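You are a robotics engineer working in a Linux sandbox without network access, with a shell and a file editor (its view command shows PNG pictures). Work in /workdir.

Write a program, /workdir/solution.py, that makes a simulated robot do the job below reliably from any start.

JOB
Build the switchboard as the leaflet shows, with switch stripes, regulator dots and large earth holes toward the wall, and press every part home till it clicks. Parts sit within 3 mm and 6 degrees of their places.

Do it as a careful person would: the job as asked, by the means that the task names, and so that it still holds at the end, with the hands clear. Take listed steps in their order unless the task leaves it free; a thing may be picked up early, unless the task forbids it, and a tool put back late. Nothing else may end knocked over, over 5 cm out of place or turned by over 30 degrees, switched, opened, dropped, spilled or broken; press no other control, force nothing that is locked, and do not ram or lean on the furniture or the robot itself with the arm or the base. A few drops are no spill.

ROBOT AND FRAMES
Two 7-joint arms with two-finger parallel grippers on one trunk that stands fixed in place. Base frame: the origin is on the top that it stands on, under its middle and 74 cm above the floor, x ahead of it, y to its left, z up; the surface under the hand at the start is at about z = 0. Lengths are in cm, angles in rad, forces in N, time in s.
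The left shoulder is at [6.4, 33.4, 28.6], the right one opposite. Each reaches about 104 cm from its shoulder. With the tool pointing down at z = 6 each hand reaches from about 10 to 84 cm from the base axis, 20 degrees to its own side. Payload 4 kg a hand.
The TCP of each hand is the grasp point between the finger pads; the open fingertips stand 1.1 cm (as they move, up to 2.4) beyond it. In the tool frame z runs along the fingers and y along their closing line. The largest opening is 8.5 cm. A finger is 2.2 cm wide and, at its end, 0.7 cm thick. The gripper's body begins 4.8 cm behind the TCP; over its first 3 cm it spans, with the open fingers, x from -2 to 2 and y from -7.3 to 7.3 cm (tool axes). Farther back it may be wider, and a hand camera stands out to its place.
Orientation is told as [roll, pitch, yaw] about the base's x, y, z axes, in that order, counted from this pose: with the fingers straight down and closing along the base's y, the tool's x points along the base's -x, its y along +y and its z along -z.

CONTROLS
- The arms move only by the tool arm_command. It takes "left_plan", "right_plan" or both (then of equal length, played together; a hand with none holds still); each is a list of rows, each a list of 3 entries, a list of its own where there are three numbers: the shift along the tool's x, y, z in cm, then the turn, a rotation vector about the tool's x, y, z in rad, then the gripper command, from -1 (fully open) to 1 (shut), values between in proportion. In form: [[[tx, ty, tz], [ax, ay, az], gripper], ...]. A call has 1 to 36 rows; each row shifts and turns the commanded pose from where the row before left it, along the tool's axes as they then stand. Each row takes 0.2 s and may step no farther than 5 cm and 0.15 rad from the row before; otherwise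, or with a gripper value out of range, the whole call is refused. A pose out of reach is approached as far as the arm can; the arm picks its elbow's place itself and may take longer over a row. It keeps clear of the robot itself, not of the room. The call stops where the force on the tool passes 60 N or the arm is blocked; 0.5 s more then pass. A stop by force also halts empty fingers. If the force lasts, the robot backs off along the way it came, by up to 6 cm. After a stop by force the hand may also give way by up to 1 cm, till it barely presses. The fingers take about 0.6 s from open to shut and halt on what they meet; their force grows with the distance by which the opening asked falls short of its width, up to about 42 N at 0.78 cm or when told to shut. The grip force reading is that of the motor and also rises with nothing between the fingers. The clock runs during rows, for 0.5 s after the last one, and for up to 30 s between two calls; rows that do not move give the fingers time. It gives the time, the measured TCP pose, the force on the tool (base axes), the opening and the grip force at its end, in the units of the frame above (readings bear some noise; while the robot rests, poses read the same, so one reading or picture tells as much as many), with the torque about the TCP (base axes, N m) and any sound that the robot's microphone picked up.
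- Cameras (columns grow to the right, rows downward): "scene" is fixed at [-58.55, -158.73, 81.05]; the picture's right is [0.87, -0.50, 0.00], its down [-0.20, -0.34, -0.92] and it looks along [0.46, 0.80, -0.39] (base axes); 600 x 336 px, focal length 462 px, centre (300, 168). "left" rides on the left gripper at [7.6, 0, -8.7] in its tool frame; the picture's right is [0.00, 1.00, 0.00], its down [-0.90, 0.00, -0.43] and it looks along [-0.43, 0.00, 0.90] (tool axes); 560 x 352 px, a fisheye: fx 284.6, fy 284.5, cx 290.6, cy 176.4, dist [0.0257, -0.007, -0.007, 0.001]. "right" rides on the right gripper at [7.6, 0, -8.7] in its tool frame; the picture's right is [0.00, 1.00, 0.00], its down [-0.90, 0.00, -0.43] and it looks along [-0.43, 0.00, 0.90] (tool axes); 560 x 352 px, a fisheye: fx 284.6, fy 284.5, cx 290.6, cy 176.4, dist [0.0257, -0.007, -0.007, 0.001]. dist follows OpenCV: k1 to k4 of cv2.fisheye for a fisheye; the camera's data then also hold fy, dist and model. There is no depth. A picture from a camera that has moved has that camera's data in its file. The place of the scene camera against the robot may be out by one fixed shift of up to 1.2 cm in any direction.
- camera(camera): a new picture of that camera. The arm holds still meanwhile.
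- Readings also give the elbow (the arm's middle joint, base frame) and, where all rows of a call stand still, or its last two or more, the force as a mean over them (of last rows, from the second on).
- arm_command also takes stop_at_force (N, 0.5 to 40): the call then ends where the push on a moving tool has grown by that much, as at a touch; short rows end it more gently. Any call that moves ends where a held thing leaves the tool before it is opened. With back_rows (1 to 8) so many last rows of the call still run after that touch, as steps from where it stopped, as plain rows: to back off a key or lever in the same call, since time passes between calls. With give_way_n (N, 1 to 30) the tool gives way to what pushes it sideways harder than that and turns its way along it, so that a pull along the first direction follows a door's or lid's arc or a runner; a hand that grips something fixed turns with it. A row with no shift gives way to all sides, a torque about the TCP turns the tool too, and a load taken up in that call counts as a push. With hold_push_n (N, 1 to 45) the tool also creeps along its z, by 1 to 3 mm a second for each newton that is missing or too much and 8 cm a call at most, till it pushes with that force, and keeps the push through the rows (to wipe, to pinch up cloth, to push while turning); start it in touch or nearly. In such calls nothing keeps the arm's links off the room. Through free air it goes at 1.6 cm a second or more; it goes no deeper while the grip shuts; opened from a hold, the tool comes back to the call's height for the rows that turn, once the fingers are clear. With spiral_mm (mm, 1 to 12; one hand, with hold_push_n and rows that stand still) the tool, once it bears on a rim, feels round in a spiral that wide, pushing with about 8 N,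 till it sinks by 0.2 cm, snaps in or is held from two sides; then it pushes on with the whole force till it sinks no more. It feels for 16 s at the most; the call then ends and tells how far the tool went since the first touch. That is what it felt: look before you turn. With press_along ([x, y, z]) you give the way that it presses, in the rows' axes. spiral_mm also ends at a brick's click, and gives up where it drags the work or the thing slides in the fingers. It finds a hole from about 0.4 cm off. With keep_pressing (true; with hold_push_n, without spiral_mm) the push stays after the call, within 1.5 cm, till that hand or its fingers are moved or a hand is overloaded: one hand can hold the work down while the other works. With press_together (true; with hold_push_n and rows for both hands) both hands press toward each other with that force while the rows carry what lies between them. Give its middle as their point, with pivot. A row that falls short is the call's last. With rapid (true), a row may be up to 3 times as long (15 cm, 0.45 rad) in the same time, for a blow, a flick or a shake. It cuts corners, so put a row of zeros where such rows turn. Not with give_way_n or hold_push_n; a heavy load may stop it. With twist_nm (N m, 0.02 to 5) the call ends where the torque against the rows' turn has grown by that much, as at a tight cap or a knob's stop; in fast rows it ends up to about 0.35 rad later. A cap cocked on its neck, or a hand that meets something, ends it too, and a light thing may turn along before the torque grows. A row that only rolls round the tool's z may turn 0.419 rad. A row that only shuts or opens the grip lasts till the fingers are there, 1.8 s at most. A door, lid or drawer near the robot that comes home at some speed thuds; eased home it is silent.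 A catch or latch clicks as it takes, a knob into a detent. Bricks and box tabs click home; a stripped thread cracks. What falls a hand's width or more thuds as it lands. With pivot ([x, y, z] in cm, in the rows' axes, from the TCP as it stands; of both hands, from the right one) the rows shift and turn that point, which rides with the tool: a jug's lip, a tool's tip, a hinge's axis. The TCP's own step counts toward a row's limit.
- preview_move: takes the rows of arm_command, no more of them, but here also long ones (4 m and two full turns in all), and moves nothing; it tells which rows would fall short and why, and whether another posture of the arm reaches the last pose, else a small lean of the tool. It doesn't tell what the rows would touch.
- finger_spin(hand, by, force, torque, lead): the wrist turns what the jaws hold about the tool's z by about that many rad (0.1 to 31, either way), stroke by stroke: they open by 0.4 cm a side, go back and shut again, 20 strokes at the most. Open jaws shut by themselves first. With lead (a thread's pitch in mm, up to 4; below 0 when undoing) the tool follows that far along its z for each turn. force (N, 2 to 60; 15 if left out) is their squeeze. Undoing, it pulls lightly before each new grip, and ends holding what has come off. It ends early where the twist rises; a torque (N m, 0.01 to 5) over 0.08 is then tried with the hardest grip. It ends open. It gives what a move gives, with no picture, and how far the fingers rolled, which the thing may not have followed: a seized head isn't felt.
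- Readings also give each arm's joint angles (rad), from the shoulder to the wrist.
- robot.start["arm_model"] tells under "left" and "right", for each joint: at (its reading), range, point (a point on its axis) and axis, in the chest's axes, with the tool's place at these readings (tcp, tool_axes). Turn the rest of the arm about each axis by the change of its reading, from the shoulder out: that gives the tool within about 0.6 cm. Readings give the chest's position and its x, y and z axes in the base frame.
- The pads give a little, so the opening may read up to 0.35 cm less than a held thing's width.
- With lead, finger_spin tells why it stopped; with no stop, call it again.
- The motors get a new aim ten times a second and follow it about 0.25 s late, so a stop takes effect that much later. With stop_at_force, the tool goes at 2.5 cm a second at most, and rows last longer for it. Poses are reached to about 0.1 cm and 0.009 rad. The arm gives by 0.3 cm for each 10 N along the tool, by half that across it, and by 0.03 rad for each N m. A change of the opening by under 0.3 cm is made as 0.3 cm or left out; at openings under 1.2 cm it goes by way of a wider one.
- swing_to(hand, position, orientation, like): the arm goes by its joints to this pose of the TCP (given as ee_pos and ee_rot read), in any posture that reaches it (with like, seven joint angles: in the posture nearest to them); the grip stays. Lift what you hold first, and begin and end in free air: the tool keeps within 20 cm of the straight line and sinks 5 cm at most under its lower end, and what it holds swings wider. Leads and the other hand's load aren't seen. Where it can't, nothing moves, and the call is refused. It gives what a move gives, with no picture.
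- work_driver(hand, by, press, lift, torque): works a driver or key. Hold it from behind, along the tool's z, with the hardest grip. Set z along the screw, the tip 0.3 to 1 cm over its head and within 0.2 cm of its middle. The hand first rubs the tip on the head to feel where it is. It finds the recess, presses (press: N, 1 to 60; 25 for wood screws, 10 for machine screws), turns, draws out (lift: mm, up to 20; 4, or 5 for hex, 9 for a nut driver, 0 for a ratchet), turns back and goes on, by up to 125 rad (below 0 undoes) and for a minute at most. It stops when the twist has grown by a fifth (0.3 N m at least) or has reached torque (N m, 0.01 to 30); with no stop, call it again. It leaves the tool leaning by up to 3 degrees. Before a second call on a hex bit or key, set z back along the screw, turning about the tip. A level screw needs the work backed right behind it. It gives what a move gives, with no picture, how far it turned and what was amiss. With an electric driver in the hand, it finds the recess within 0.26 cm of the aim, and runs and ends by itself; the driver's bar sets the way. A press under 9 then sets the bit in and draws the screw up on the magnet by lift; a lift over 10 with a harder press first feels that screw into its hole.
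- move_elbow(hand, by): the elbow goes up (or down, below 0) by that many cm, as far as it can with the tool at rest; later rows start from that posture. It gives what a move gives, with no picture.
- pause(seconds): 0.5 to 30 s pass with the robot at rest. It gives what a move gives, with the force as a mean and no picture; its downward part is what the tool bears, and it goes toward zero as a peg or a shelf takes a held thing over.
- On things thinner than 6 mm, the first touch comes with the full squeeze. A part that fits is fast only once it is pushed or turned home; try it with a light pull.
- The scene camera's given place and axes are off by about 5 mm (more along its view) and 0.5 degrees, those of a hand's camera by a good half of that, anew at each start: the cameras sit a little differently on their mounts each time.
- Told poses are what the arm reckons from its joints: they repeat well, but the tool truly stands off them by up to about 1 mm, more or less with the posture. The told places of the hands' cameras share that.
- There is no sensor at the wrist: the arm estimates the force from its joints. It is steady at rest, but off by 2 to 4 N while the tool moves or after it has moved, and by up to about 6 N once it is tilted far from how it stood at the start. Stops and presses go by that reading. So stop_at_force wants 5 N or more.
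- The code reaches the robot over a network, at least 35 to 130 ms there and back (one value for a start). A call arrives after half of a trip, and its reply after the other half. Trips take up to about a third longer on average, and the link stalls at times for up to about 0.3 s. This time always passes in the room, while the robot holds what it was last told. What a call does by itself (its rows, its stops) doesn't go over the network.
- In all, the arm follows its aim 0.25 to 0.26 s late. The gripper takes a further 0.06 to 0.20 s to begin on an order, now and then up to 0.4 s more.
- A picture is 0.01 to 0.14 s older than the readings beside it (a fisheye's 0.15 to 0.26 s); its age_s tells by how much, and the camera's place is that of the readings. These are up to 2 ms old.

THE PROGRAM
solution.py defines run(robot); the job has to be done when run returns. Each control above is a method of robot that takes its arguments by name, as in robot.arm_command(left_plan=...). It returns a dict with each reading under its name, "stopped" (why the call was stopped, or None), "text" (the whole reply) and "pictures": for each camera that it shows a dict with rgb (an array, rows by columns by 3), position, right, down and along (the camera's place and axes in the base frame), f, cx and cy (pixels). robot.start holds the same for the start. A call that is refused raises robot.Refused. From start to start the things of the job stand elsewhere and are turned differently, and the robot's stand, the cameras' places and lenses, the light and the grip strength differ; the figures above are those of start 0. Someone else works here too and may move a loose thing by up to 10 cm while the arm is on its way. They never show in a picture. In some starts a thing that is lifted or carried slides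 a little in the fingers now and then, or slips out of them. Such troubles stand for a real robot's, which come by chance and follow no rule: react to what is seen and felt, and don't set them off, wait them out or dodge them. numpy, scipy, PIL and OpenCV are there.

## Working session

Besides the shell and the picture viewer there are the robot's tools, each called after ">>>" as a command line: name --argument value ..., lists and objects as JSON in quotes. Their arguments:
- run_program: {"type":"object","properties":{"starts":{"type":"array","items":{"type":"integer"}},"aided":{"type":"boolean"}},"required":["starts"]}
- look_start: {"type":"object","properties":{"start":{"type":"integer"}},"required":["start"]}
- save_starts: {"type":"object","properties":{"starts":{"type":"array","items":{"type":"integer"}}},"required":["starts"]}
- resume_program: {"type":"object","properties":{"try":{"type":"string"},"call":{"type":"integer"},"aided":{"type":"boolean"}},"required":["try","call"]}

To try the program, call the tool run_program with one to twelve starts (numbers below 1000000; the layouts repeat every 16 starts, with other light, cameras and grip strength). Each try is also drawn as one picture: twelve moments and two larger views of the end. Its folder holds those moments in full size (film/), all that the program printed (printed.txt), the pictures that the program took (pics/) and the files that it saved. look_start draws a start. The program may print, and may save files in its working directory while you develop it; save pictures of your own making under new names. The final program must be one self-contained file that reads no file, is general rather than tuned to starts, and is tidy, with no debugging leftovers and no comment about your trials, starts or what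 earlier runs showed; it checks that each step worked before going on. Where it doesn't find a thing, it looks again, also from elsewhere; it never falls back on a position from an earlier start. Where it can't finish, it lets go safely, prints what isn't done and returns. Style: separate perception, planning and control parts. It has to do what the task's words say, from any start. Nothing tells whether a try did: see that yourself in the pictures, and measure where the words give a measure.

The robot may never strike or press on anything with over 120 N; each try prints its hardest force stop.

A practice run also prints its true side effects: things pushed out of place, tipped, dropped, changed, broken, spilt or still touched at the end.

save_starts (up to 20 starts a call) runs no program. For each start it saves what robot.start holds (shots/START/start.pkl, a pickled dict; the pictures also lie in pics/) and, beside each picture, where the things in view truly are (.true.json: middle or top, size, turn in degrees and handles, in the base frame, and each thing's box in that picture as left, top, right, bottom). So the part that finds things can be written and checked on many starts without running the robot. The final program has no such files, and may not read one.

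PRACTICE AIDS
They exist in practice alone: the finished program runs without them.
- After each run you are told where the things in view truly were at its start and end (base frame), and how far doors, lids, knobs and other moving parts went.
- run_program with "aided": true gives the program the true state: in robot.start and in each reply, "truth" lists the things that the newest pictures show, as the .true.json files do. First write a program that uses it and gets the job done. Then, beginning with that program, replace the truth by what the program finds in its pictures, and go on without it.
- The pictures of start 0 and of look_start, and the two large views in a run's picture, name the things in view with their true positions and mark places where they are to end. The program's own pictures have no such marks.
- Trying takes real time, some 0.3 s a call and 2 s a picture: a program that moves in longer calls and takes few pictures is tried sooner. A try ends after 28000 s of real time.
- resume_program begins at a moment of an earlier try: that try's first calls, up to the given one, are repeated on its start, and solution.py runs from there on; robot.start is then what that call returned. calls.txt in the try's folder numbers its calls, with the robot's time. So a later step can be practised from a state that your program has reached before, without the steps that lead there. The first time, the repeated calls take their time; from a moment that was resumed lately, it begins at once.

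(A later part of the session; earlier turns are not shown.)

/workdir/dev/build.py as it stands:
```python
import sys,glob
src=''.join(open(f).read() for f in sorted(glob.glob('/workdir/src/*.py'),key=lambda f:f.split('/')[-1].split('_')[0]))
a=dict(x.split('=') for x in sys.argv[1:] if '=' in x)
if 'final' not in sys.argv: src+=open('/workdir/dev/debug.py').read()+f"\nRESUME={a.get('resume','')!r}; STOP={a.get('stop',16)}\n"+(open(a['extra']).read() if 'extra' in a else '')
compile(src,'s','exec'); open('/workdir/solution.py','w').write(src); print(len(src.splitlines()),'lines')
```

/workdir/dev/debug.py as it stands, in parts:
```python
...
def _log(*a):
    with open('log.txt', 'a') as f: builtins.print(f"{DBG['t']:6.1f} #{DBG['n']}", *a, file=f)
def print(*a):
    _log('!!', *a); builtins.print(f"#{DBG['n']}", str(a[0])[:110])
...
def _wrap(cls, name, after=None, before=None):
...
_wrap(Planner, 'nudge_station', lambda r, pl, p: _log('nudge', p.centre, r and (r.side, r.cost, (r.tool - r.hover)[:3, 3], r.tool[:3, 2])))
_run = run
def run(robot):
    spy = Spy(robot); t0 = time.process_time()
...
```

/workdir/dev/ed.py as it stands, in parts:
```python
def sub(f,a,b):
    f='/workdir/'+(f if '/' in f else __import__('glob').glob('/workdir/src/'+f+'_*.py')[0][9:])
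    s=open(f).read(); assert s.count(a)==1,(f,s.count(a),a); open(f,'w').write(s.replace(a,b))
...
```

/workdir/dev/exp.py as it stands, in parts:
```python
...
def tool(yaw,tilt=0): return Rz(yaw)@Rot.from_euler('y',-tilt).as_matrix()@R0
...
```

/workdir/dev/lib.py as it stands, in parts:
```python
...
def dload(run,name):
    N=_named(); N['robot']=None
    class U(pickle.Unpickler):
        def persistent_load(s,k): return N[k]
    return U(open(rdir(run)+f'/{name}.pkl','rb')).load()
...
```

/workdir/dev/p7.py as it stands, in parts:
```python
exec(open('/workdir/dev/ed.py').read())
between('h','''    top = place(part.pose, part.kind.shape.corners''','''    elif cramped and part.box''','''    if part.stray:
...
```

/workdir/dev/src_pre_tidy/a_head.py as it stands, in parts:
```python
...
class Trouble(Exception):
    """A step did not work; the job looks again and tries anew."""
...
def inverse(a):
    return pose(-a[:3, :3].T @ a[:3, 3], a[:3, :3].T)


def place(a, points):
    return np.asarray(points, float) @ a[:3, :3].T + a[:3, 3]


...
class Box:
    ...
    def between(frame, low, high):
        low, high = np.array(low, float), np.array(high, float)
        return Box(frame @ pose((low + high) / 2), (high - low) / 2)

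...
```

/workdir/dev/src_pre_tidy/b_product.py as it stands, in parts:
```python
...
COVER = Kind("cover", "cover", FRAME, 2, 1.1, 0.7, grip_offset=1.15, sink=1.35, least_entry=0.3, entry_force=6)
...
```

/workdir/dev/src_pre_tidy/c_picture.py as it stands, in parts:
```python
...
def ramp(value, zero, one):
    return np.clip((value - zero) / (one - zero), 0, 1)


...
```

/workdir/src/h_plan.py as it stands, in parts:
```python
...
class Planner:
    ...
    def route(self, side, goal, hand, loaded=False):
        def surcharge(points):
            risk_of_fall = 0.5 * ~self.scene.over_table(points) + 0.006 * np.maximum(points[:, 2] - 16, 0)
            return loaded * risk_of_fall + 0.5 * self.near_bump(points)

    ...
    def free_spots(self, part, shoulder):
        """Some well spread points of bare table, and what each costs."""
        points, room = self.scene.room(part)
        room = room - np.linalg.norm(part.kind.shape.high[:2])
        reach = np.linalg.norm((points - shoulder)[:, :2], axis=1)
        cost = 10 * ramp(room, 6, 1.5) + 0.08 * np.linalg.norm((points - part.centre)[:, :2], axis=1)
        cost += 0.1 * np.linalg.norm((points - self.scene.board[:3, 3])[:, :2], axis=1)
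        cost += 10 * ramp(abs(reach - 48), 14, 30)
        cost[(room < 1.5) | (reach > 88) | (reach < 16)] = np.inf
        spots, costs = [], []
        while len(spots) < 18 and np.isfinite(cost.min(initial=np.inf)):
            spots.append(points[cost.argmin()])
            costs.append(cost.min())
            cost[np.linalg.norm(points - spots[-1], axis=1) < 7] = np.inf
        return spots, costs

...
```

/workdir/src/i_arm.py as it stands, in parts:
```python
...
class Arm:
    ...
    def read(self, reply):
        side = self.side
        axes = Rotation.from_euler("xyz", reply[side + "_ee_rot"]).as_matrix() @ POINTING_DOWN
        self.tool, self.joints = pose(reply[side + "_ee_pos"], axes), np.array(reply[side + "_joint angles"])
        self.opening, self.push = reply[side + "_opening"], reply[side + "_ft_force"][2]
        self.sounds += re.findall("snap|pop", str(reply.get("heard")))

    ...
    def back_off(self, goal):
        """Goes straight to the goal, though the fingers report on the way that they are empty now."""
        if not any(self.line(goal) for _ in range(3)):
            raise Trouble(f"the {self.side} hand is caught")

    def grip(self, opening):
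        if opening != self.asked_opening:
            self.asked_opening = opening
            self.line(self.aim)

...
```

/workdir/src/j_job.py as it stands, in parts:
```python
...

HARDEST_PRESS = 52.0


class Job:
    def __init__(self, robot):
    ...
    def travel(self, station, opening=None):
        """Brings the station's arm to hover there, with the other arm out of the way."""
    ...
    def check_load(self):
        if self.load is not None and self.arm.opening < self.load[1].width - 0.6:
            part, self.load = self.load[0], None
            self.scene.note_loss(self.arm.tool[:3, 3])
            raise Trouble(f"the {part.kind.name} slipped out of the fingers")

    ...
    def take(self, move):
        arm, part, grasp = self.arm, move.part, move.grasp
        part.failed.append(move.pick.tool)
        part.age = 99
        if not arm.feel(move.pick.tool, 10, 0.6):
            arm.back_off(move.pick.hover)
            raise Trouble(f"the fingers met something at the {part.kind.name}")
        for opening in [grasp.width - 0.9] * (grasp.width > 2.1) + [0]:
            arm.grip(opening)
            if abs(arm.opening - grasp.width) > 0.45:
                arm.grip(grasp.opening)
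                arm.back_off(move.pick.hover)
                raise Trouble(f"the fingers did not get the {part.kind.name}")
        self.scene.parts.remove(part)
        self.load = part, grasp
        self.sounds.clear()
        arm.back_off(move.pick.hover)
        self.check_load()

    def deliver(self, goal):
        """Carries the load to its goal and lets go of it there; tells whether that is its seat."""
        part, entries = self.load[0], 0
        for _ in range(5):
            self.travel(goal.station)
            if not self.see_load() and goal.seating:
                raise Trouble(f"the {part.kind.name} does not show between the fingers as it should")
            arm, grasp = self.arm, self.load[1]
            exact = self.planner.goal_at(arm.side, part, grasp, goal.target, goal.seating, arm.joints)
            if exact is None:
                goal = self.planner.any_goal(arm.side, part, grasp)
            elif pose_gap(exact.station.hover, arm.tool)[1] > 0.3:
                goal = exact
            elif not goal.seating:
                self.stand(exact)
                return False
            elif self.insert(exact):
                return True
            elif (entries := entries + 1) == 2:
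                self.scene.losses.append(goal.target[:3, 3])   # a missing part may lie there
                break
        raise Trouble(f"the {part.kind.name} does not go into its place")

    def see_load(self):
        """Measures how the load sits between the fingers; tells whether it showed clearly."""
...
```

```bash
cd /workdir && cat dev/lib.py | head -60; sed -n '/def note_loss/,/def chief/p' src/f_scene.py | head -70; grep -n "grip(" dev/solution_019.py | head -20; grep -c "slipped out" runs/0{21,22,23,24,25,34,35,38,41}_start*/log.txt 2>/dev/null | awk -F: '{s+=$2} END {print s, NR}'
```

```text
import os,pickle,json,glob,time,sys
os.chdir('/workdir')
for _f in sorted(glob.glob('src/*.py'),key=lambda f:f.split('_')[0]): exec(compile(open(_f).read(),_f,'exec'))
np.set_printoptions(precision=2,suppress=True,linewidth=170)
NAMES={'white switch module':WHITE_SWITCH,'red switch module':RED_SWITCH,'grey blank module':BLANK,'indicator module':INDICATOR,'outlet module':OUTLET,'regulator module':REGULATOR,'orange lens':LENS,'regulator grip':KNOB}
def truth_of(s):
    T={}
    for c in ['scene','left','right']:
        for th in json.load(open(f'shots/{s}/pics/000_{c}.true.json'))['things']: T[(th['name'],tuple(th['centre']))]=th
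    return list(T.values())
def true_pose(t,side=2):
    k=NAMES[t['name']]; r=k.rests[0] if t['tilt']<20 else k.shape.resting(X if side==1 else -X)
    return k,flat_pose(t['centre'][0],t['centre'][1],0,np.radians(t['yaw']))@r
def tool_of(d,c): return pose(d[c+'_ee_pos'],Rotation.from_euler('xyz',d[c+'_ee_rot']).as_matrix()@POINTING_DOWN)
def shot(run,name):
    rep=pickle.load(open(glob.glob(f'runs/{run:03d}_*')[0]+f'/{name}.pkl','rb')); return Picture.from_reply(list(rep['pictures'].values())[0]),rep
def overlay(view,shape,at,size=300,text=''):
    f=size/view.rgb.shape[0]; big=Picture(None,np.ones((size,size),np.uint8),view.frame,view.focal*f,(view.centre+.5)*f-.5)
    im=cv2.resize(np.clip(view.rgb,0,255).astype(np.uint8)[...,::-1],(size,size),interpolation=cv2.INTER_CUBIC); im=(255*(im/255.)**.75).astype(np.uint8)
    im[cv2.resize(view.usable,(size,size),interpolation=cv2.INTER_NEAREST)==0,0]=160
    if shape is not None:
        l=big.labels(shape,at); e=(l!=np.roll(l,1,0))|(l!=np.roll(l,1,1)); im[e]=im[e]*.4+np.array([0,153,153])
    cv2.putText(im,text,(3,13),0,.42,(0,255,255)); return im
def sheet(ims,cols=6,out='v/a.png'):
    ims=list(ims)
    while len(ims)%cols: ims.append(ims[0]*0)
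    cv2.imwrite(out,np.vstack([np.hstack(ims[i:i+cols]) for i in range(0,len(ims),cols)]))
def tipz(o): return 2.4-5.69+np.sqrt(32.66-(o/2-.5)**2)
_d=pickle.load(open('shots/0/start.pkl','rb')); CAM0=inverse(tool_of(_d,'left'))@Picture.from_reply(_d['pictures']['left']).frame
def own(p,o=8.5):
    p.hide(finger_boxes(p.frame@inverse(CAM0),o),.2); return p
def _named():
    N = {k: v for k, v in globals().items() if isinstance(v, (type, Kind)) and getattr(v, '__module__', None) == Job.__module__}
    N.update({f'seat{i}': s for i, s in enumerate(SEATS)}); return N
def dload(run,name):
    N=_named(); N['robot']=None
    class U(pickle.Unpickler):
        def persistent_load(s,k): return N[k]
    return U(open(rdir(run)+f'/{name}.pkl','rb')).load()
def rdir(run): return glob.glob(f'runs/{run:03d}_*')[0] if isinstance(run,int) else f'runs/{run[0]:03d}_start{run[1]}'
def dpic(run,n,mount=None):
    d=dload(run,f'p{n:04d}'); p=Picture.from_reply(d['raw'],d['mount'] if mount is None else mount); p.hide(finger_boxes(d['tool'],d['opening']),.12); p.robot=d['robot']; return p,d
def old_scene(sc):
    if not hasattr(sc,'cover_rest'):
        sc.cover_rest=shifted(sc.battens.frame,-.8*Z); c=sc.cover
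        if c and apart(c.centre,sc.cover_rest[:3,3])<1.2: sc.cover_rest=shifted(c.pose,-BATTEN*Z)
    return sc
    def note_loss(self, point):
        self.search_again(point, 10)
        self.losses.append(np.array([*point[:2], 2.0]))

    def haunts(self, loss):
        """Where a part that was lost here may lie: close by, or on the board or the cover if they are near."""
        tops = [self.board[:3, 3]] + ([] if self.cover_rest is None else [self.cover_rest[:3, 3]])
        tops = sorted((top for top in tops if apart(top, loss) < 40), key=lambda top: apart(top, loss))
        return tops if tops and apart(tops[0], loss) < 9 else [loss] + tops

    def chief_puzzles(self):
2034:    def grip(self, opening):
2137:            arm.grip(opening)
2160:            arm.grip(arm.opening + 0.8)
2356:        arm.grip(0)
2358:            arm.grip(grasp.opening)
2416:        arm.grip(grasp.opening)
2433:        arm.grip(grasp.width + 0.8)
2450:        arm.grip(WIDEST)
47 53
```

View /workdir/runs/041_start102/film.png

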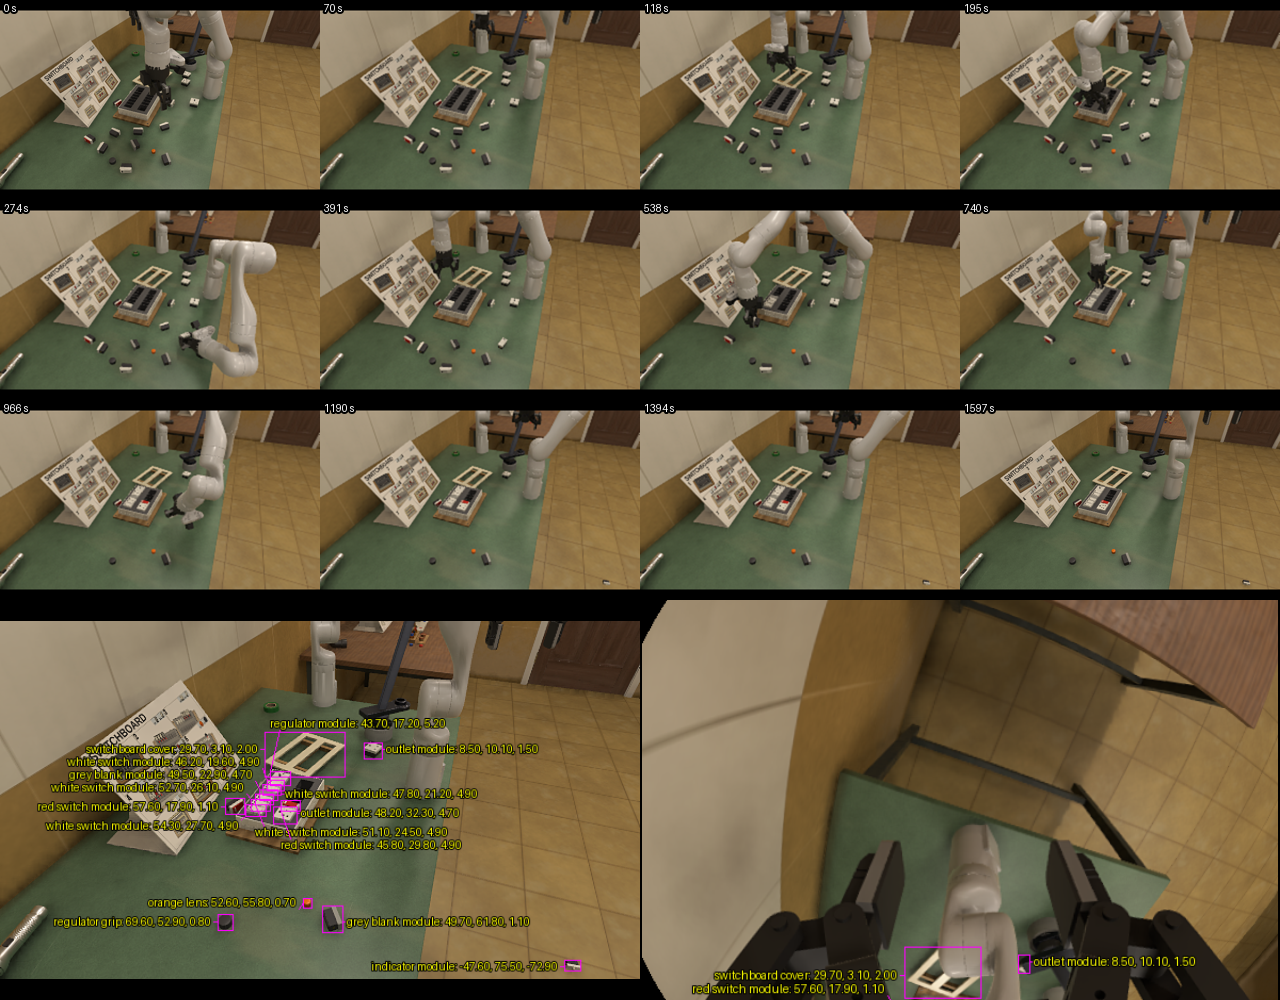

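```bash
cd /workdir && cat > dev/t_slips.py <<'EOF'
exec(open('/workdir/dev/lib.py').read())
import re
rows=[]
for d in sorted(glob.glob('runs/0[2-9]*_start*')):
    if not os.path.exists(d+'/log.txt'): continue
    L=open(d+'/log.txt').read().split('\n'); run=(int(d[5:8]),int(d.split('start')[1]))
    for i,l in enumerate(L):
        m=re.search(r'#(\d+) !! Trying again, since the (.*) slipped out',l)
        if not m: continue
        n=int(m[1]); name=m[2]
        take=[x for x in L[:i] if ' take ' in x][-1]
        how=[x for x in L[max(0,i-3):i] if 'left the tool' in x]
        try: job=dload(run,f't{n:04d}')
        except Exception as e: continue
        arm=job.arms[job.planner.active]; p=arm.tool[:3,3]; before=[q.centre for q in job.scene.parts]
        found=None
        for f in sorted(glob.glob(d+'/p*.pkl')):
            k=int(f[-8:-4])
            if k<=n or k>n+120: continue
            D=dload(run,f'p{k:04d}')
            new=[q for q in D['parts'] if q.kind.name==name and min([np.linalg.norm(q.centre-b) for b in before]+[99])>2.5]
            if new: found=new[0].centre; break
        g=place(inverse(job.scene.ground),p); gf=None if found is None else place(inverse(job.scene.ground),found)
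        w=re.search(r'tilt (\S+) w (\S+)/.*-> (seat|\[.*\]) (\S+)',take)
        print(run,n,f'{name:13s}',(how[-1].split('~ ')[1][:5] if how else '-'),'t',w[1],w[4],'w',w[2],'at',g.round(),'d',None if found is None else (gf-g)[:2].round(),None if found is None else round(np.linalg.norm((gf-g)[:2])))
EOF
python dev/t_slips.py; sed -n '/def over_table/,/^    def /p' src/f_scene.py; sed -n '/def room/,/^    def /p' src/f_scene.py;  grep -n "TABLE\|FRONT\|DEPTH" src/*.py | head -20
```

```text
(21, 41) 374 white switch  swing t -28 yaw w 4.5 at [-31.  -2.   8.] d [  4. -13.] 14
(21, 42) 234 white switch  swing t -42 yaw w 4.5 at [-23. -13.  14.] d [-0. 13.] 13
(21, 42) 463 white switch  swing t -28 yaw w 4.5 at [ -6. -28.  10.] d [ 6. -9.] 11
(21, 43) 738 red switch    swing t -28 yaw w 4.5 at [-24.  13.  12.] d [ 3. -0.] 3
(21, 43) 938 cover         arm_c t 0 0 w 2.8 at [ 34. -21.  10.] d [-1.  1.] 1
(21, 46) 291 blank         swing t -35 yaw w 4.5 at [-36.   5.  12.] d [ 0. -6.] 6
(21, 46) 1009 red switch    arm_c t -28 yaw w 2.2 at [-60.  28.  12.] d [-2.  3.] 4
(21, 48) 218 white switch  swing t 20 yaw w 4.5 at [-30.  -0.   9.] d [-4. -3.] 5
(21, 48) 318 blank         swing t 0 0 w 4.5 at [25.  8. 15.] d [13. 16.] 20
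(21, 48) 403 white switch  swing t 0 0 w 4.5 at [-19.  -5.  12.] d [-0.  1.] 1
(21, 48) 548 outlet        arm_c t 0 0 w 4.5 at [ 42. -16.  11.] d [-2. -2.] 3
(21, 48) 625 red switch    arm_c t 0 0 w 4.5 at [-29.   6.  11.] d [ 2. -0.] 2
(21, 49) 498 outlet        arm_c t 0 yaw w 4.5 at [ 6. 15. 11.] d [ 3. -1.] 3
(22, 52) 192 white switch  swing t 0 0 w 4.5 at [-19. -19.  12.] d [ 1. -3.] 3
(22, 52) 536 indicator     arm_c t -35 yaw w 4.5 at [-35. -15.   9.] d [ -5. -18.] 18
(22, 56) 200 white switch  swing t -28 yaw w 4.5 at [-19. -11.  14.] d [ 8. -3.] 9
(22, 56) 675 blank         swing t -28 yaw w 4.5 at [-23.  -7.  10.] d [-0. -1.] 1
(22, 58) 225 blank         swing t 45 yaw w 4.5 at [-23. -13.  10.] d [-1. -1.] 2
(22, 58) 387 white switch  swing t -10 -10 w 4.5 at [-21. -12.  12.] d [-1.  1.] 1
(22, 59) 648 outlet        arm_c t 0 0 w 4.5 at [ 23. -16.  11.] d [1. 1.] 1
(35, 79) 227 blank         swing t -42 44 w 4.5 at [-22.   1.   9.] d [-2.  5.] 6
(35, 79) 385 regulator     arm_c t 10 10 w 4.5 at [ 35. -16.   9.] d [ 0. -0.] 0
(35, 79) 427 outlet        swing t 0 0 w 4.5 at [-0. -5. 14.] d [-6.  1.] 6
(35, 83) 649 red switch    arm_c t -28 58 w 4.5 at [-28.  13.  11.] d [3. 2.] 4
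(38, 101) 620 red switch    arm_c t -28 -28 w 4.5 at [-30.  29.  10.] d [-1.  2.] 2
(38, 101) 641 red switch    arm_c t 28 28 w 3.4 at [-31.  31.  11.] d [2. 2.] 3
(38, 101) 656 red switch    - t 28 28 w 3.4 at [-30.  29.  10.] d [ 0. -0.] 0
(38, 101) 674 red switch    arm_c t 20 20 w 3.4 at [-29.  28.  11.] d [-2. -4.] 4
(38, 101) 841 cover         arm_c t 0 0 w 2.8 at [31. -3. 11.] d [-1. -0.] 1
(38, 88) 148 white switch  swing t 0 0 w 4.5 at [-24. -13.  12.] d [-3. -5.] 6
(38, 88) 277 blank         swing t 0 0 w 4.5 at [-19. -14.  11.] d [-1. -2.] 2
(38, 91) 321 white switch  swing t 0 0 w 4.5 at [-34.  24.  12.] d [4. 5.] 6
(38, 91) 808 cover         swing t 0 0 w 2.8 at [ 6.  3. 15.] d [-3. -3.] 4
(38, 94) 223 blank         swing t -35 51 w 4.5 at [-24. -11.  10.] d [-7.  0.] 7
(38, 94) 332 white switch  arm_c t 35 35 w 3.4 at [-44.  -5.  10.] d [3. 1.] 3
(38, 96) 589 blank         swing t -28 58 w 4.5 at [-24. -15.  10.] d [-1. -6.] 6
(39, 101) 644 red switch    arm_c t 20 20 w 3.4 at [-31.  30.  10.] d [-0.  1.] 1
(39, 101) 661 red switch    arm_c t 45 45 w 4.5 at [-33.  -2.  10.] d [ 4. 37.] 37
(41, 100) 306 white switch  swing t 0 0 w 4.5 at [-28. -11.  12.] d [-2. -1.] 2
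(41, 100) 495 outlet        arm_c t 0 0 w 4.5 at [21. -7. 11.] d [0. 2.] 2
(41, 100) 515 outlet        arm_c t -42 -42 w 4.5 at [ 38. -26.  10.] d [8. 2.] 8
(41, 102) 377 white switch  arm_c t 0 0 w 4.5 at [-24.   2.   8.] d [-8. -2.] 8
(41, 102) 589 indicator     swing t -35 51 w 4.5 at [ -6. -22.  14.] d None None
(41, 103) 555 blank         swing t -28 58 w 4.5 at [-25.   8.   9.] d [ 1. -0.] 1
(41, 103) 765 cover         swing t 0 0 w 2.8 at [17.  3. 18.] d [2. 2.] 3
(41, 106) 351 white switch  swing t -28 58 w 4.5 at [-18. -12.  12.] d [15. -2.] 15
(41, 106) 525 indicator     swing t -28 58 w 4.5 at [-11. -21.   8.] d [-2.  2.] 3
(41, 133) 305 white switch  arm_c t -28 58 w 4.5 at [-31. -21.   6.] d [2. 8.] 8
(41, 133) 855 cover         swing t 0 0 w 2.8 at [ 3.  1. 15.] d [-1. -0.] 1
    def over_table(self, points):
        u, v, _ = place(inverse(self.ground), points).T
        return (np.abs(u) < 68) & (np.abs(v) < 37) & (self.leaflet.distance(points * [1, 1, 0] + Z) > 0)

    # ---- looking

    def search_again(self, centre, spread):
    def room(self, without):
        """Points of the table, and the distance from each to anything that is not known to be bare table."""
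        bare = ndimage.binary_closing(self.bare, np.ones((3, 3)))
        points = self.cells[::4, ::4].reshape(-1, 3)
        room = ndimage.distance_transform_edt(np.pad(bare, 1))[1:-1:4, 1:-1:4].ravel() * self.STEP
        inland = np.all([self.over_table(points + shift) for shift in grid([-5, 5], [-5, 5], [0])], 0)
        return points, inland * np.min([room, *[box.distance(points + Z) for box in self.obstacles(without)]], 0)

    def distrust(self, point):
src/b_product.py:9:TABLE, DARK, WHITE, GREY, RED, ORANGE, SLATE, WOOD = range(8)
src/b_product.py:30:        faces, self.materials, self.smooth = [], [TABLE], smooth
```

```bash
cd /workdir && cat dev/ed.py; sed -n '/^class Kind/,$p' src/b_product.py | cut -c1-125; cat src/a_head.py | head -40; cp -r src dev/src_041
```

```text
def sub(f,a,b):
    f='/workdir/'+(f if '/' in f else __import__('glob').glob('/workdir/src/'+f+'_*.py')[0][9:])
    s=open(f).read(); assert s.count(a)==1,(f,s.count(a),a); open(f,'w').write(s.replace(a,b))
def between(f,a,b,new):
    f='/workdir/'+(f if '/' in f else __import__('glob').glob('/workdir/src/'+f+'_*.py')[0][9:])
    s=open(f).read(); assert s.count(a)==1,(f,s.count(a),a); i=s.index(a); j=s.index(b,i+len(a)) if b else len(s); open(f,'w').write(s[:i]+new+s[j:])
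class Kind:
    """What is known about one sort of part."""
    name: str
    family: str
    shape: Shape
    symmetry: int           # turns about z that look alike; 0 for a round part
    grip_height: float      # where the pads hold it
    press_height: float     # where the fingertips press it
    press_opening: float = 0.0
    grip_offset: float = 0.0
    socket: float = 0.0     # the width of the hole in a cap's foot
    sink: float = 2.0       # its way down from the first touch to home
    least_entry: float = 0.55
    entry_force: float = 20.0

    def __post_init__(self):
        self.grip_point = np.array([self.grip_offset, 0, self.grip_height])
        self.block = Box.between(pose(), self.shape.low, np.minimum(self.shape.high, [np.inf, np.inf, FACE]))
        downs = [-Z, X, -X] + [Y, -Y] * (self.symmetry > 0) + [Z]
        if self.press_opening:   # upside down, it leans on its stud and an edge
            downs += [Z + 0.6 * side for side in [Y, -Y] + [X, -X] * (self.family == "wide")]
        self.rests = [self.shape.resting(down) for down in downs]

    def grip_width(self, axis):
        return COVER_BAR if self.family == "cover" else float(self.shape.high[axis] - self.shape.low[axis])

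    def lookalikes(self):
        """The turns of the part's frame that leave its outline as it is."""
        quarters = range(0, 4, {"narrow": 2, "wide": 1}.get(self.family, 4))
        return [flat_pose(0, 0, 0, quarter * np.pi / 2) for quarter in quarters]

    def alike(self):
        """The turns of the part's frame that leave the part as it is."""
        return [flat_pose(0, 0, 0, yaw) for yaw in np.linspace(0, 2 * np.pi, self.symmetry or 12, endpoint=False)]


FACE = 2.9
COVER_BAR = 2.8


def module(width, plate, marks=(), *extras):
    body = [oblong(width - 0.55, 3.75, 0), oblong(width - 0.25, 4.0, 0.3), oblong(width - 0.25, 4.0, 2.05)]
    return Shape((DARK, body, ()), (plate, [oblong(width, 4.5, 2.05), oblong(width - 0.1, 4.38, FACE)], marks), *extras)


def switch(name, rocker, stripe):
    def sloped(ring):
        return ring + np.outer(0.33 + 0.085 * ring[:, 1], Z)

    foot = oblong(1.8, 3.66, FACE)
    solid = rocker, [foot, sloped(foot)], [(stripe, sloped(oblong(1.0, 0.4, FACE, 1.25)))]
    return Kind(name, "narrow", module(2.2, WHITE, (), solid), 1, 2.47, FACE + 0.33)


def stud(material, diameter, height, z=FACE):
    return material, [disc(diameter, z), disc(diameter, z + height)], ()


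def cap(material, diameter, height):
    return Shape((material, [disc(diameter, 0), disc(diameter - 0.08, height)], ()), smooth=True)


def dots(*spots):
    return [(DARK, disc(diameter, FACE, x, y)) for x, y, diameter in spots]


WHITE_SWITCH = switch("white switch", WHITE, DARK)
RED_SWITCH = switch("red switch", RED, WHITE)
BLANK = Kind("blank", "narrow", module(2.2, GREY), 2, 2.47, FACE)
INDICATOR = Kind("indicator", "narrow", module(2.2, WHITE, (), stud(WHITE, 0.95, 0.7)), 2, 2.47, FACE, 1.8)
OUTLET = Kind("outlet", "wide", module(4.5, WHITE, dots(
    (0, 1.2, 0.84), (-0.85, -0.15, 0.54), (0.85, -0.15, 0.54), (-0.96, -1.2, 0.6), (0.96, -1.2, 0.6))), 1, 2.47, FACE)
REGULATOR = Kind("regulator", "wide", module(4.5, WHITE, dots(*[
    (1.8 * np.sin(angle), 1.8 * np.cos(angle), 0.37 + 0.08 * angle) for angle in np.linspace(-1.75, 1.75, 5)]),
    stud(DARK, 0.6, 1.0)), 1, 2.47, FACE, 1.8)
LENS = Kind("lens", "cap", cap(ORANGE, 1.72, 1.3), 0, 1.15, 1.4,
            socket=1.15, sink=0.7, least_entry=0.3, entry_force=6)
KNOB = Kind("regulator grip", "cap", cap(DARK, 2.68, 1.5), 0, 1.2, 1.6,
            socket=0.72, sink=0.95, least_entry=0.4, entry_force=6)
SMALL_KINDS = [WHITE_SWITCH, RED_SWITCH, BLANK, INDICATOR, OUTLET, REGULATOR, LENS, KNOB]


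def bars(material, height, *oblongs):
    """A shape of level bars, each given as width, length and the x and y of its middle."""
    return Shape(*[(material, [oblong(width, length, z, y) + X * x for z in (0, height)], ())
                   for width, length, x, y in oblongs])


FRAME = bars(WHITE, 0.7, (18.6, COVER_BAR, 0, 0), (18.6, 2.1, 0, 7.15), (18.6, 2.1, 0, -7.15),
             (2.1, 16.4, 10.35, 0), (2.1, 16.4, -10.35, 0))
COVER = Kind("cover", "cover", FRAME, 2, 1.1, 0.7, grip_offset=1.15, sink=1.35, least_entry=0.3, entry_force=6)

PITCH, ROW, BOARD_TOP, BATTEN = 2.3, 3.75, 5.2, 1.6


@dataclass(eq=False)
class Seat:
    """Where a part belongs: its column, its row (1 is at the wall) and its foot over the board's top."""
    kind: Kind
    column: float
    row: int
    foot: float = -2.0

    def pose(self, board):
        return board @ pose((self.column * PITCH, self.row * ROW, self.foot))


# The leaflet's steps, in its order.
SEATS = [
    Seat(WHITE_SWITCH, -3.5, 1), Seat(WHITE_SWITCH, -2.5, 1), Seat(WHITE_SWITCH, -1.5, 1), Seat(BLANK, -0.5, 1),
    Seat(WHITE_SWITCH, 0.5, 1), Seat(WHITE_SWITCH, 1.5, 1), Seat(REGULATOR, 3, 1),
    Seat(OUTLET, -3, -1), Seat(RED_SWITCH, -1.5, -1), Seat(INDICATOR, -0.5, -1),
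    Seat(BLANK, 0.5, -1), Seat(RED_SWITCH, 1.5, -1), Seat(OUTLET, 3, -1),
    Seat(LENS, -0.5, -1, 0.9), Seat(KNOB, 3, 1, 0.9),
    Seat(COVER, 0, 0, 0.0),
]


def board_shape():
    slots = [(DARK, oblong(seat.kind.shape.high[0] * 2 - 0.12, 4.09, 0, seat.row * ROW) + X * seat.column * PITCH)
             for seat in SEATS if seat.foot < 0]
    housing = [oblong(22.2, 15.8, -0.01), oblong(22.2, 15.8, 0)]
    return Shape((WHITE, housing, [(SLATE, oblong(21.78, 15.4, 0)), *slots]))


BOARD = board_shape()
STAND = Shape((WOOD, [oblong(28.4, 20.8, z) for z in (-BOARD_TOP, 1.3 - BOARD_TOP)], ()),
              (WHITE, [oblong(22.2, 15.8, z) for z in (1.3 - BOARD_TOP, 0)], ()))
COVER_REST = bars(WOOD, BATTEN, (1.5, 14.3, 7.5, 0), (1.5, 14.3, -7.5, 0), (13.5, 1.4, 0, 0))
LEAFLET_WIDTH, LEAFLET_HEIGHT, LEAFLET_LEAN = 42.3, 31.0, 1.075
"""Builds the modular switchboard with two arms and their hand cameras.

Sections: geometry, the product, perception, planning, control, the job.
Lengths are in cm, angles in rad, forces in N. A pose is a 4 x 4 matrix.
"""
import itertools
import re
import warnings
from dataclasses import dataclass, field, replace

import cv2
import numpy as np
from scipy import ndimage
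from scipy.optimize import linear_sum_assignment
from scipy.sparse.csgraph import dijkstra
from scipy.spatial import ConvexHull
from scipy.spatial.distance import cdist
from scipy.spatial.transform import Rotation

# ======================================================================================
# Geometry
# ======================================================================================

X, Y, Z = np.eye(3)
POINTING_DOWN = np.diag([-1.0, 1.0, -1.0])


class Trouble(Exception):
    """A step did not work; the job looks again and tries anew."""


class DeadEnd(Exception):
    """Trying again would not help."""


def unit(v):
    return v / np.maximum(np.linalg.norm(v, axis=-1, keepdims=True), 1e-9)


def turn(vector):
```

```bash
cd /workdir && cat > /tmp/e1.py <<'EOF'
exec(open('/workdir/dev/ed.py').read())
sub('i','''        self.opening, self.push = reply[side + "_opening"], reply[side + "_ft_force"][2]
''','''        self.opening, self.squeeze = reply[side + "_opening"], reply[side + "_finger_force"]
        self.push = reply[side + "_ft_force"][2]
''')
sub('j','''        if self.load is not None and self.arm.opening < self.load[1].width - 0.6:
''','''        if self.load is not None and (self.arm.opening < self.load[1].width - 0.6 or self.arm.squeeze < LEAST_SQUEEZE):
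''')
sub('j','''HARDEST_PRESS = 52.0
''','''HARDEST_PRESS = 52.0
LEAST_SQUEEZE = 4.0
LIGHT_GRIP = 0.3    # small parts are carried with the opening this far under their width; a hard grip can fling them
''')
between('j','''        for opening in [grasp.width - 0.9]''','''        self.scene.parts.remove(part)
        self.load = part, grasp''','''        arm.grip(grasp.width - 0.9 if grasp.width > 2.1 else 0)
        if abs(arm.opening - grasp.width) > 0.45:
            arm.grip(grasp.opening)
            arm.back_off(move.pick.hover)
            raise Trouble(f"the fingers did not get the {part.kind.name}")
        arm.grip(0 if part.kind is COVER else arm.opening - LIGHT_GRIP)
''')
sub('j','''            self.travel(goal.station)
            if not self.see_load() and goal.seating:
''','''            self.travel(goal.station)
            if goal.seating:
                self.arm.grip(0)
            if not self.see_load() and goal.seating:
''')
sub('h','''        cost += 10 * ramp(abs(reach - 48), 14, 30)
''','''        cost += 10 * ramp(abs(reach - 48), 14, 30) + 12 * self.scene.near_edge(points)
''')
sub('h','''            risk_of_fall = 0.5 * ~self.scene.over_table(points) + 0.006 * np.maximum(points[:, 2] - 16, 0)
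''','''            risk_of_fall = 0.5 * ~self.scene.over_table(points) + 0.006 * np.maximum(points[:, 2] - 16, 0)
''')
sub('f','''    def over_table(self, points):
''','''    def near_edge(self, points):
        """From 0 where a part that is dropped stays on the table, to 1 at its front edge."""
        return ramp(place(inverse(self.ground), points)[:, 1], -14, -34)

    def over_table(self, points):
''')
EOF
python /tmp/e1.py && grep -n "def ramp" -A4 src/a_head.py && cat >> dev/x_sq.py <<'EOF'
_wrap(Arm, 'grip', lambda r, arm, o: _log(f"   grip {o:.2f} -> {arm.opening:.2f} {arm.squeeze}"))
_wrap(Job, 'check_load', before=lambda job: job.load and _log(f"   load {job.arm.opening:.2f} {job.arm.squeeze}"))
EOF
python - <<'EOF'
import re
s=open('/workdir/dev/debug.py').read()
s=s.replace("_run = run\n","_wrap(Job, 'check_load', before=lambda job: job.load and job.arm.squeeze < 12 and _log(f'   load {job.arm.opening:.2f} {job.arm.squeeze}'))\n_run = run\n")
open('/workdir/dev/debug.py','w').write(s)
EOF
ls runs/041_start110/s*.pkl; python dev/build.py resume=/workdir/runs/041_start110/$(ls runs/041_start110/ | grep '^s0' | sed -n 12p) extra=dev/x_sq.py; ls runs/041_start110/ | grep '^s0' | sed -n 12p
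```

```text
runs/041_start110/s0067.pkl
runs/041_start110/s0115.pkl
runs/041_start110/s0164.pkl
runs/041_start110/s0214.pkl
runs/041_start110/s0263.pkl
runs/041_start110/s0313.pkl
runs/041_start110/s0393.pkl
runs/041_start110/s0418.pkl
runs/041_start110/s0444.pkl
runs/041_start110/s0490.pkl
runs/041_start110/s0537.pkl
runs/041_start110/s0583.pkl
runs/041_start110/s0646.pkl
runs/041_start110/s0674.pkl
runs/041_start110/s0699.pkl
runs/041_start110/s0743.pkl
s0583.pkl
Traceback (most recent call last):
  File "/workdir/dev/build.py", line 4, in <module>
    if 'final' not in sys.argv: src+=open('/workdir/dev/debug.py').read()+f"\nRESUME={a.get('resume','')!r}; STOP={a.get('stop',16)}\n"+(open(a['extra']).read() if 'extra' in a else '')
                                                                                                                                         ~~~~^^^^^^^^^^^^
FileNotFoundError: [Errno 2] No such file or directory: 'dev/x_sq.py'
```

```bash
cd /workdir && grep -n "def ramp" -A4 src/*.py; cat > dev/x_sq.py <<'EOF'
_wrap(Arm, 'grip', lambda r, arm, o: _log(f"   grip {o:.2f} -> {arm.opening:.2f} {arm.squeeze}"))
_wrap(Job, 'check_load', before=lambda job: job.load and _log(f"   load {job.arm.opening:.2f} {job.arm.squeeze}"))
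EOF
python dev/build.py resume=/workdir/runs/041_start110/s0583.pkl extra=dev/x_sq.py
```

```text
src/c_picture.py:128:def ramp(value, zero, one):
src/c_picture.py-129-    return np.clip((value - zero) / (one - zero), 0, 1)
src/c_picture.py-130-
src/c_picture.py-131-
src/c_picture.py-132-def greenness(features):
2838 lines
```

>>> resume_program --try "041_start110" --call 583

```text
start 110: the program ran to its end; ended at 1308 s after 189 calls; force stops 0; side effects: none; picture: runs/042_start110/film.png
truly, at the start (base frame, cm): white switch module middle [31.2, 19.1, 1.1], turned -87.0 degrees; white switch module middle [23.7, -39.7, 1.1], turned -77.0 degrees; white switch module middle [29.2, -4.6, 1.1], turned -128.0 degrees; grey blank module middle [23.8, 7.3, 1.1], turned 84.0 degrees; white switch module middle [20.9, -16.7, 1.1], turned -86.0 degrees; white switch module middle [11.2, 3.1, 1.1], turned -83.0 degrees; regulator module middle [51.2, -59.7, 2.0], turned 50.0 degrees; outlet module middle [57.7, -13.1, 1.5], turned -129.0 degrees; red switch module middle [32.0, 4.0, 1.1], turned 49.0 degrees; indicator module middle [35.5, -37.0, 1.1], turned 110.0 degrees; grey blank module middle [17.4, 15.0, 1.1], turned 94.0 degrees; red switch module middle [20.3, -4.8, 1.1], turned -36.0 degrees; outlet module middle [52.6, -69.1, 1.5], turned 12.0 degrees; regulator grip middle [7.9, -17.3, 0.8], turned 23.0 degrees; orange lens middle [36.6, -8.4, 0.7], turned 151.0 degrees; switchboard cover middle [73.3, -47.8, 2.0], turned -30.0 degrees
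truly, at the end (base frame, cm): white switch module middle [49.5, -22.9, 4.9], turned -45.0 degrees; white switch module middle [46.2, -19.7, 4.9], turned -45.0 degrees; white switch module middle [43.0, -16.4, 4.9], turned -45.0 degrees; grey blank module middle [47.8, -21.3, 4.7], turned 134.0 degrees; white switch module middle [44.6, -18.0, 4.9], turned -45.0 degrees; white switch module middle [51.1, -24.5, 4.9], turned -45.0 degrees; regulator module middle [53.5, -27.0, 5.2], turned -45.0 degrees; outlet module middle [38.4, -22.5, 4.7], turned -45.0 degrees; red switch module middle [40.9, -24.9, 5.0], turned -45.0 degrees; indicator module middle [42.5, -26.6, 5.0], turned 135.0 degrees; grey blank module middle [44.2, -28.2, 4.7], turned -45.0 degrees; red switch module middle [45.8, -29.8, 4.9], turned -45.0 degrees; outlet module middle [48.2, -32.3, 4.7], turned -45.0 degrees; regulator grip middle [53.5, -27.0, 6.9], turned 1.0 degrees; orange lens middle [42.5, -26.6, 6.8], turned 131.0 degrees; switchboard cover middle [46.0, -24.7, 5.6], turned 135.0 degrees
```

```bash
cd /workdir; grep -v "push \|seated" runs/042_start110/log.txt | cut -c8-120 | sed 's/  */ /g' | head -75
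```

```text
#583 === seat 11 red switch
#584 grip 5.80 -> 5.83 0.1
#587 grip 5.80 -> 5.83 0.0
#588 take r red switch at [20.3 -4.73 1.1 ] up 0.07 tilt 10 w 4.5/5.8 cost 79 doubt 29.7 -> [31.2 -0.9] 10 
#590 grip 3.60 -> 4.47 40.3
#591 grip 4.17 -> 4.47 21.9
#592 load 4.47 21.6
#593 load 4.47 21.6
#595 load 4.47 22.3
#595 hold fit 0.68 d [-0.02 -0.02 0.11] rot [ 0. -0.6 -0.1] 
#596 load 4.47 22.0
#597 load 4.47 21.4
#598 grip 5.80 -> 5.80 0.1
#599 grip 5.80 -> 5.80 0.0
#602 grip 5.80 -> 5.80 0.0
#603 take r red switch at [29.73 -0.13 1.06] up 0.07 tilt -28 w 4.5/5.8 cost 47 doubt 59.8 -> [36.81 1.36] 58 
#605 grip 3.60 -> 4.47 39.7
#606 grip 4.17 -> 4.47 21.3
#607 load 4.47 21.6
#608 load 4.47 20.9
#609 load 4.47 21.3
#611 load 4.47 21.8
#611 hold fit 0.84 d [-0.08 0.03 0.04] rot [ 0.1 -0.5 -0. ] 
#612 load 4.47 21.3
#613 load 4.47 21.2
#614 grip 5.80 -> 5.80 0.1
#615 grip 5.80 -> 5.80 0.0
#619 grip 5.80 -> 5.80 0.1
#620 take r red switch at [36.7 1.28 1.73] up 1.00 tilt 0 w 4.5/5.8 cost 6 doubt 77.0 -> seat 0 
#622 grip 3.60 -> 4.47 40.3
#623 grip 4.17 -> 4.47 21.7
#624 load 4.47 21.6
#625 load 4.47 21.1
#626 load 4.47 21.7
#627 grip 0.00 -> 4.47 39.7
#629 load 4.47 39.3
#629 hold fit 0.80 d [-0.01 -0.03 0.08] rot [-0. 0.5 0. ] 
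#630 load 4.47 39.1
#632 load 4.47 39.8
#634 grip 5.30 -> 5.37 0.0
#636 grip 0.00 -> 0.00 32.0
#639 ~ arm_command {'heard': 'snap'}
#641 grip 8.50 -> 8.53 0.1
#643 === seat 12 outlet
#644 grip 5.80 -> 5.83 0.0
#647 grip 5.80 -> 5.83 0.2
#648 take r outlet at [ 52.69 -69.12 1.5 ] up 1.00 tilt 0 w 4.5/5.8 cost 9 doubt 68.3 -> seat 0 
#650 grip 3.60 -> 4.47 40.6
#651 grip 4.17 -> 4.47 21.9
#652 load 4.47 21.6
#653 load 4.47 21.5
#654 grip 0.00 -> 4.47 39.7
#656 load 4.47 39.2
#656 hold fit 0.83 d [-0. -0.04 0.02] rot [-0.2 0.5 0.1] 
#657 load 4.47 39.4
#659 load 4.47 39.4
#660 grip 5.30 -> 5.37 0.1
#662 grip 0.00 -> 0.00 31.8
#668 ~ arm_command {'heard': 'snap'}
#670 grip 8.50 -> 8.53 0.0
#672 === seat 13 lens
#673 grip 2.99 -> 2.99 0.0
#676 grip 2.99 -> 2.99 0.1
#677 take r lens at [36.63 -8.39 0.64] up 1.00 tilt 0 w 1.7/3.0 cost 6 doubt 0.0 -> seat 0 
#679 grip 0.00 -> 1.68 40.8
#680 grip 1.38 -> 1.68 20.8
#681 load 1.68 21.4
#682 load 1.68 20.8
#683 grip 0.00 -> 1.68 40.9
#685 load 1.68 40.8
#685 hold fit 0.41 d [-0.01 0.01 0.07] rot [0. 0. 0.] 
#686 load 1.68 40.4
#688 load 1.68 41.1
#689 grip 2.49 -> 2.49 0.1
#691 grip 0.00 -> 0.00 32.5
```

```bash
cd /workdir && python dev/build.py
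```

```text
2836 lines
```

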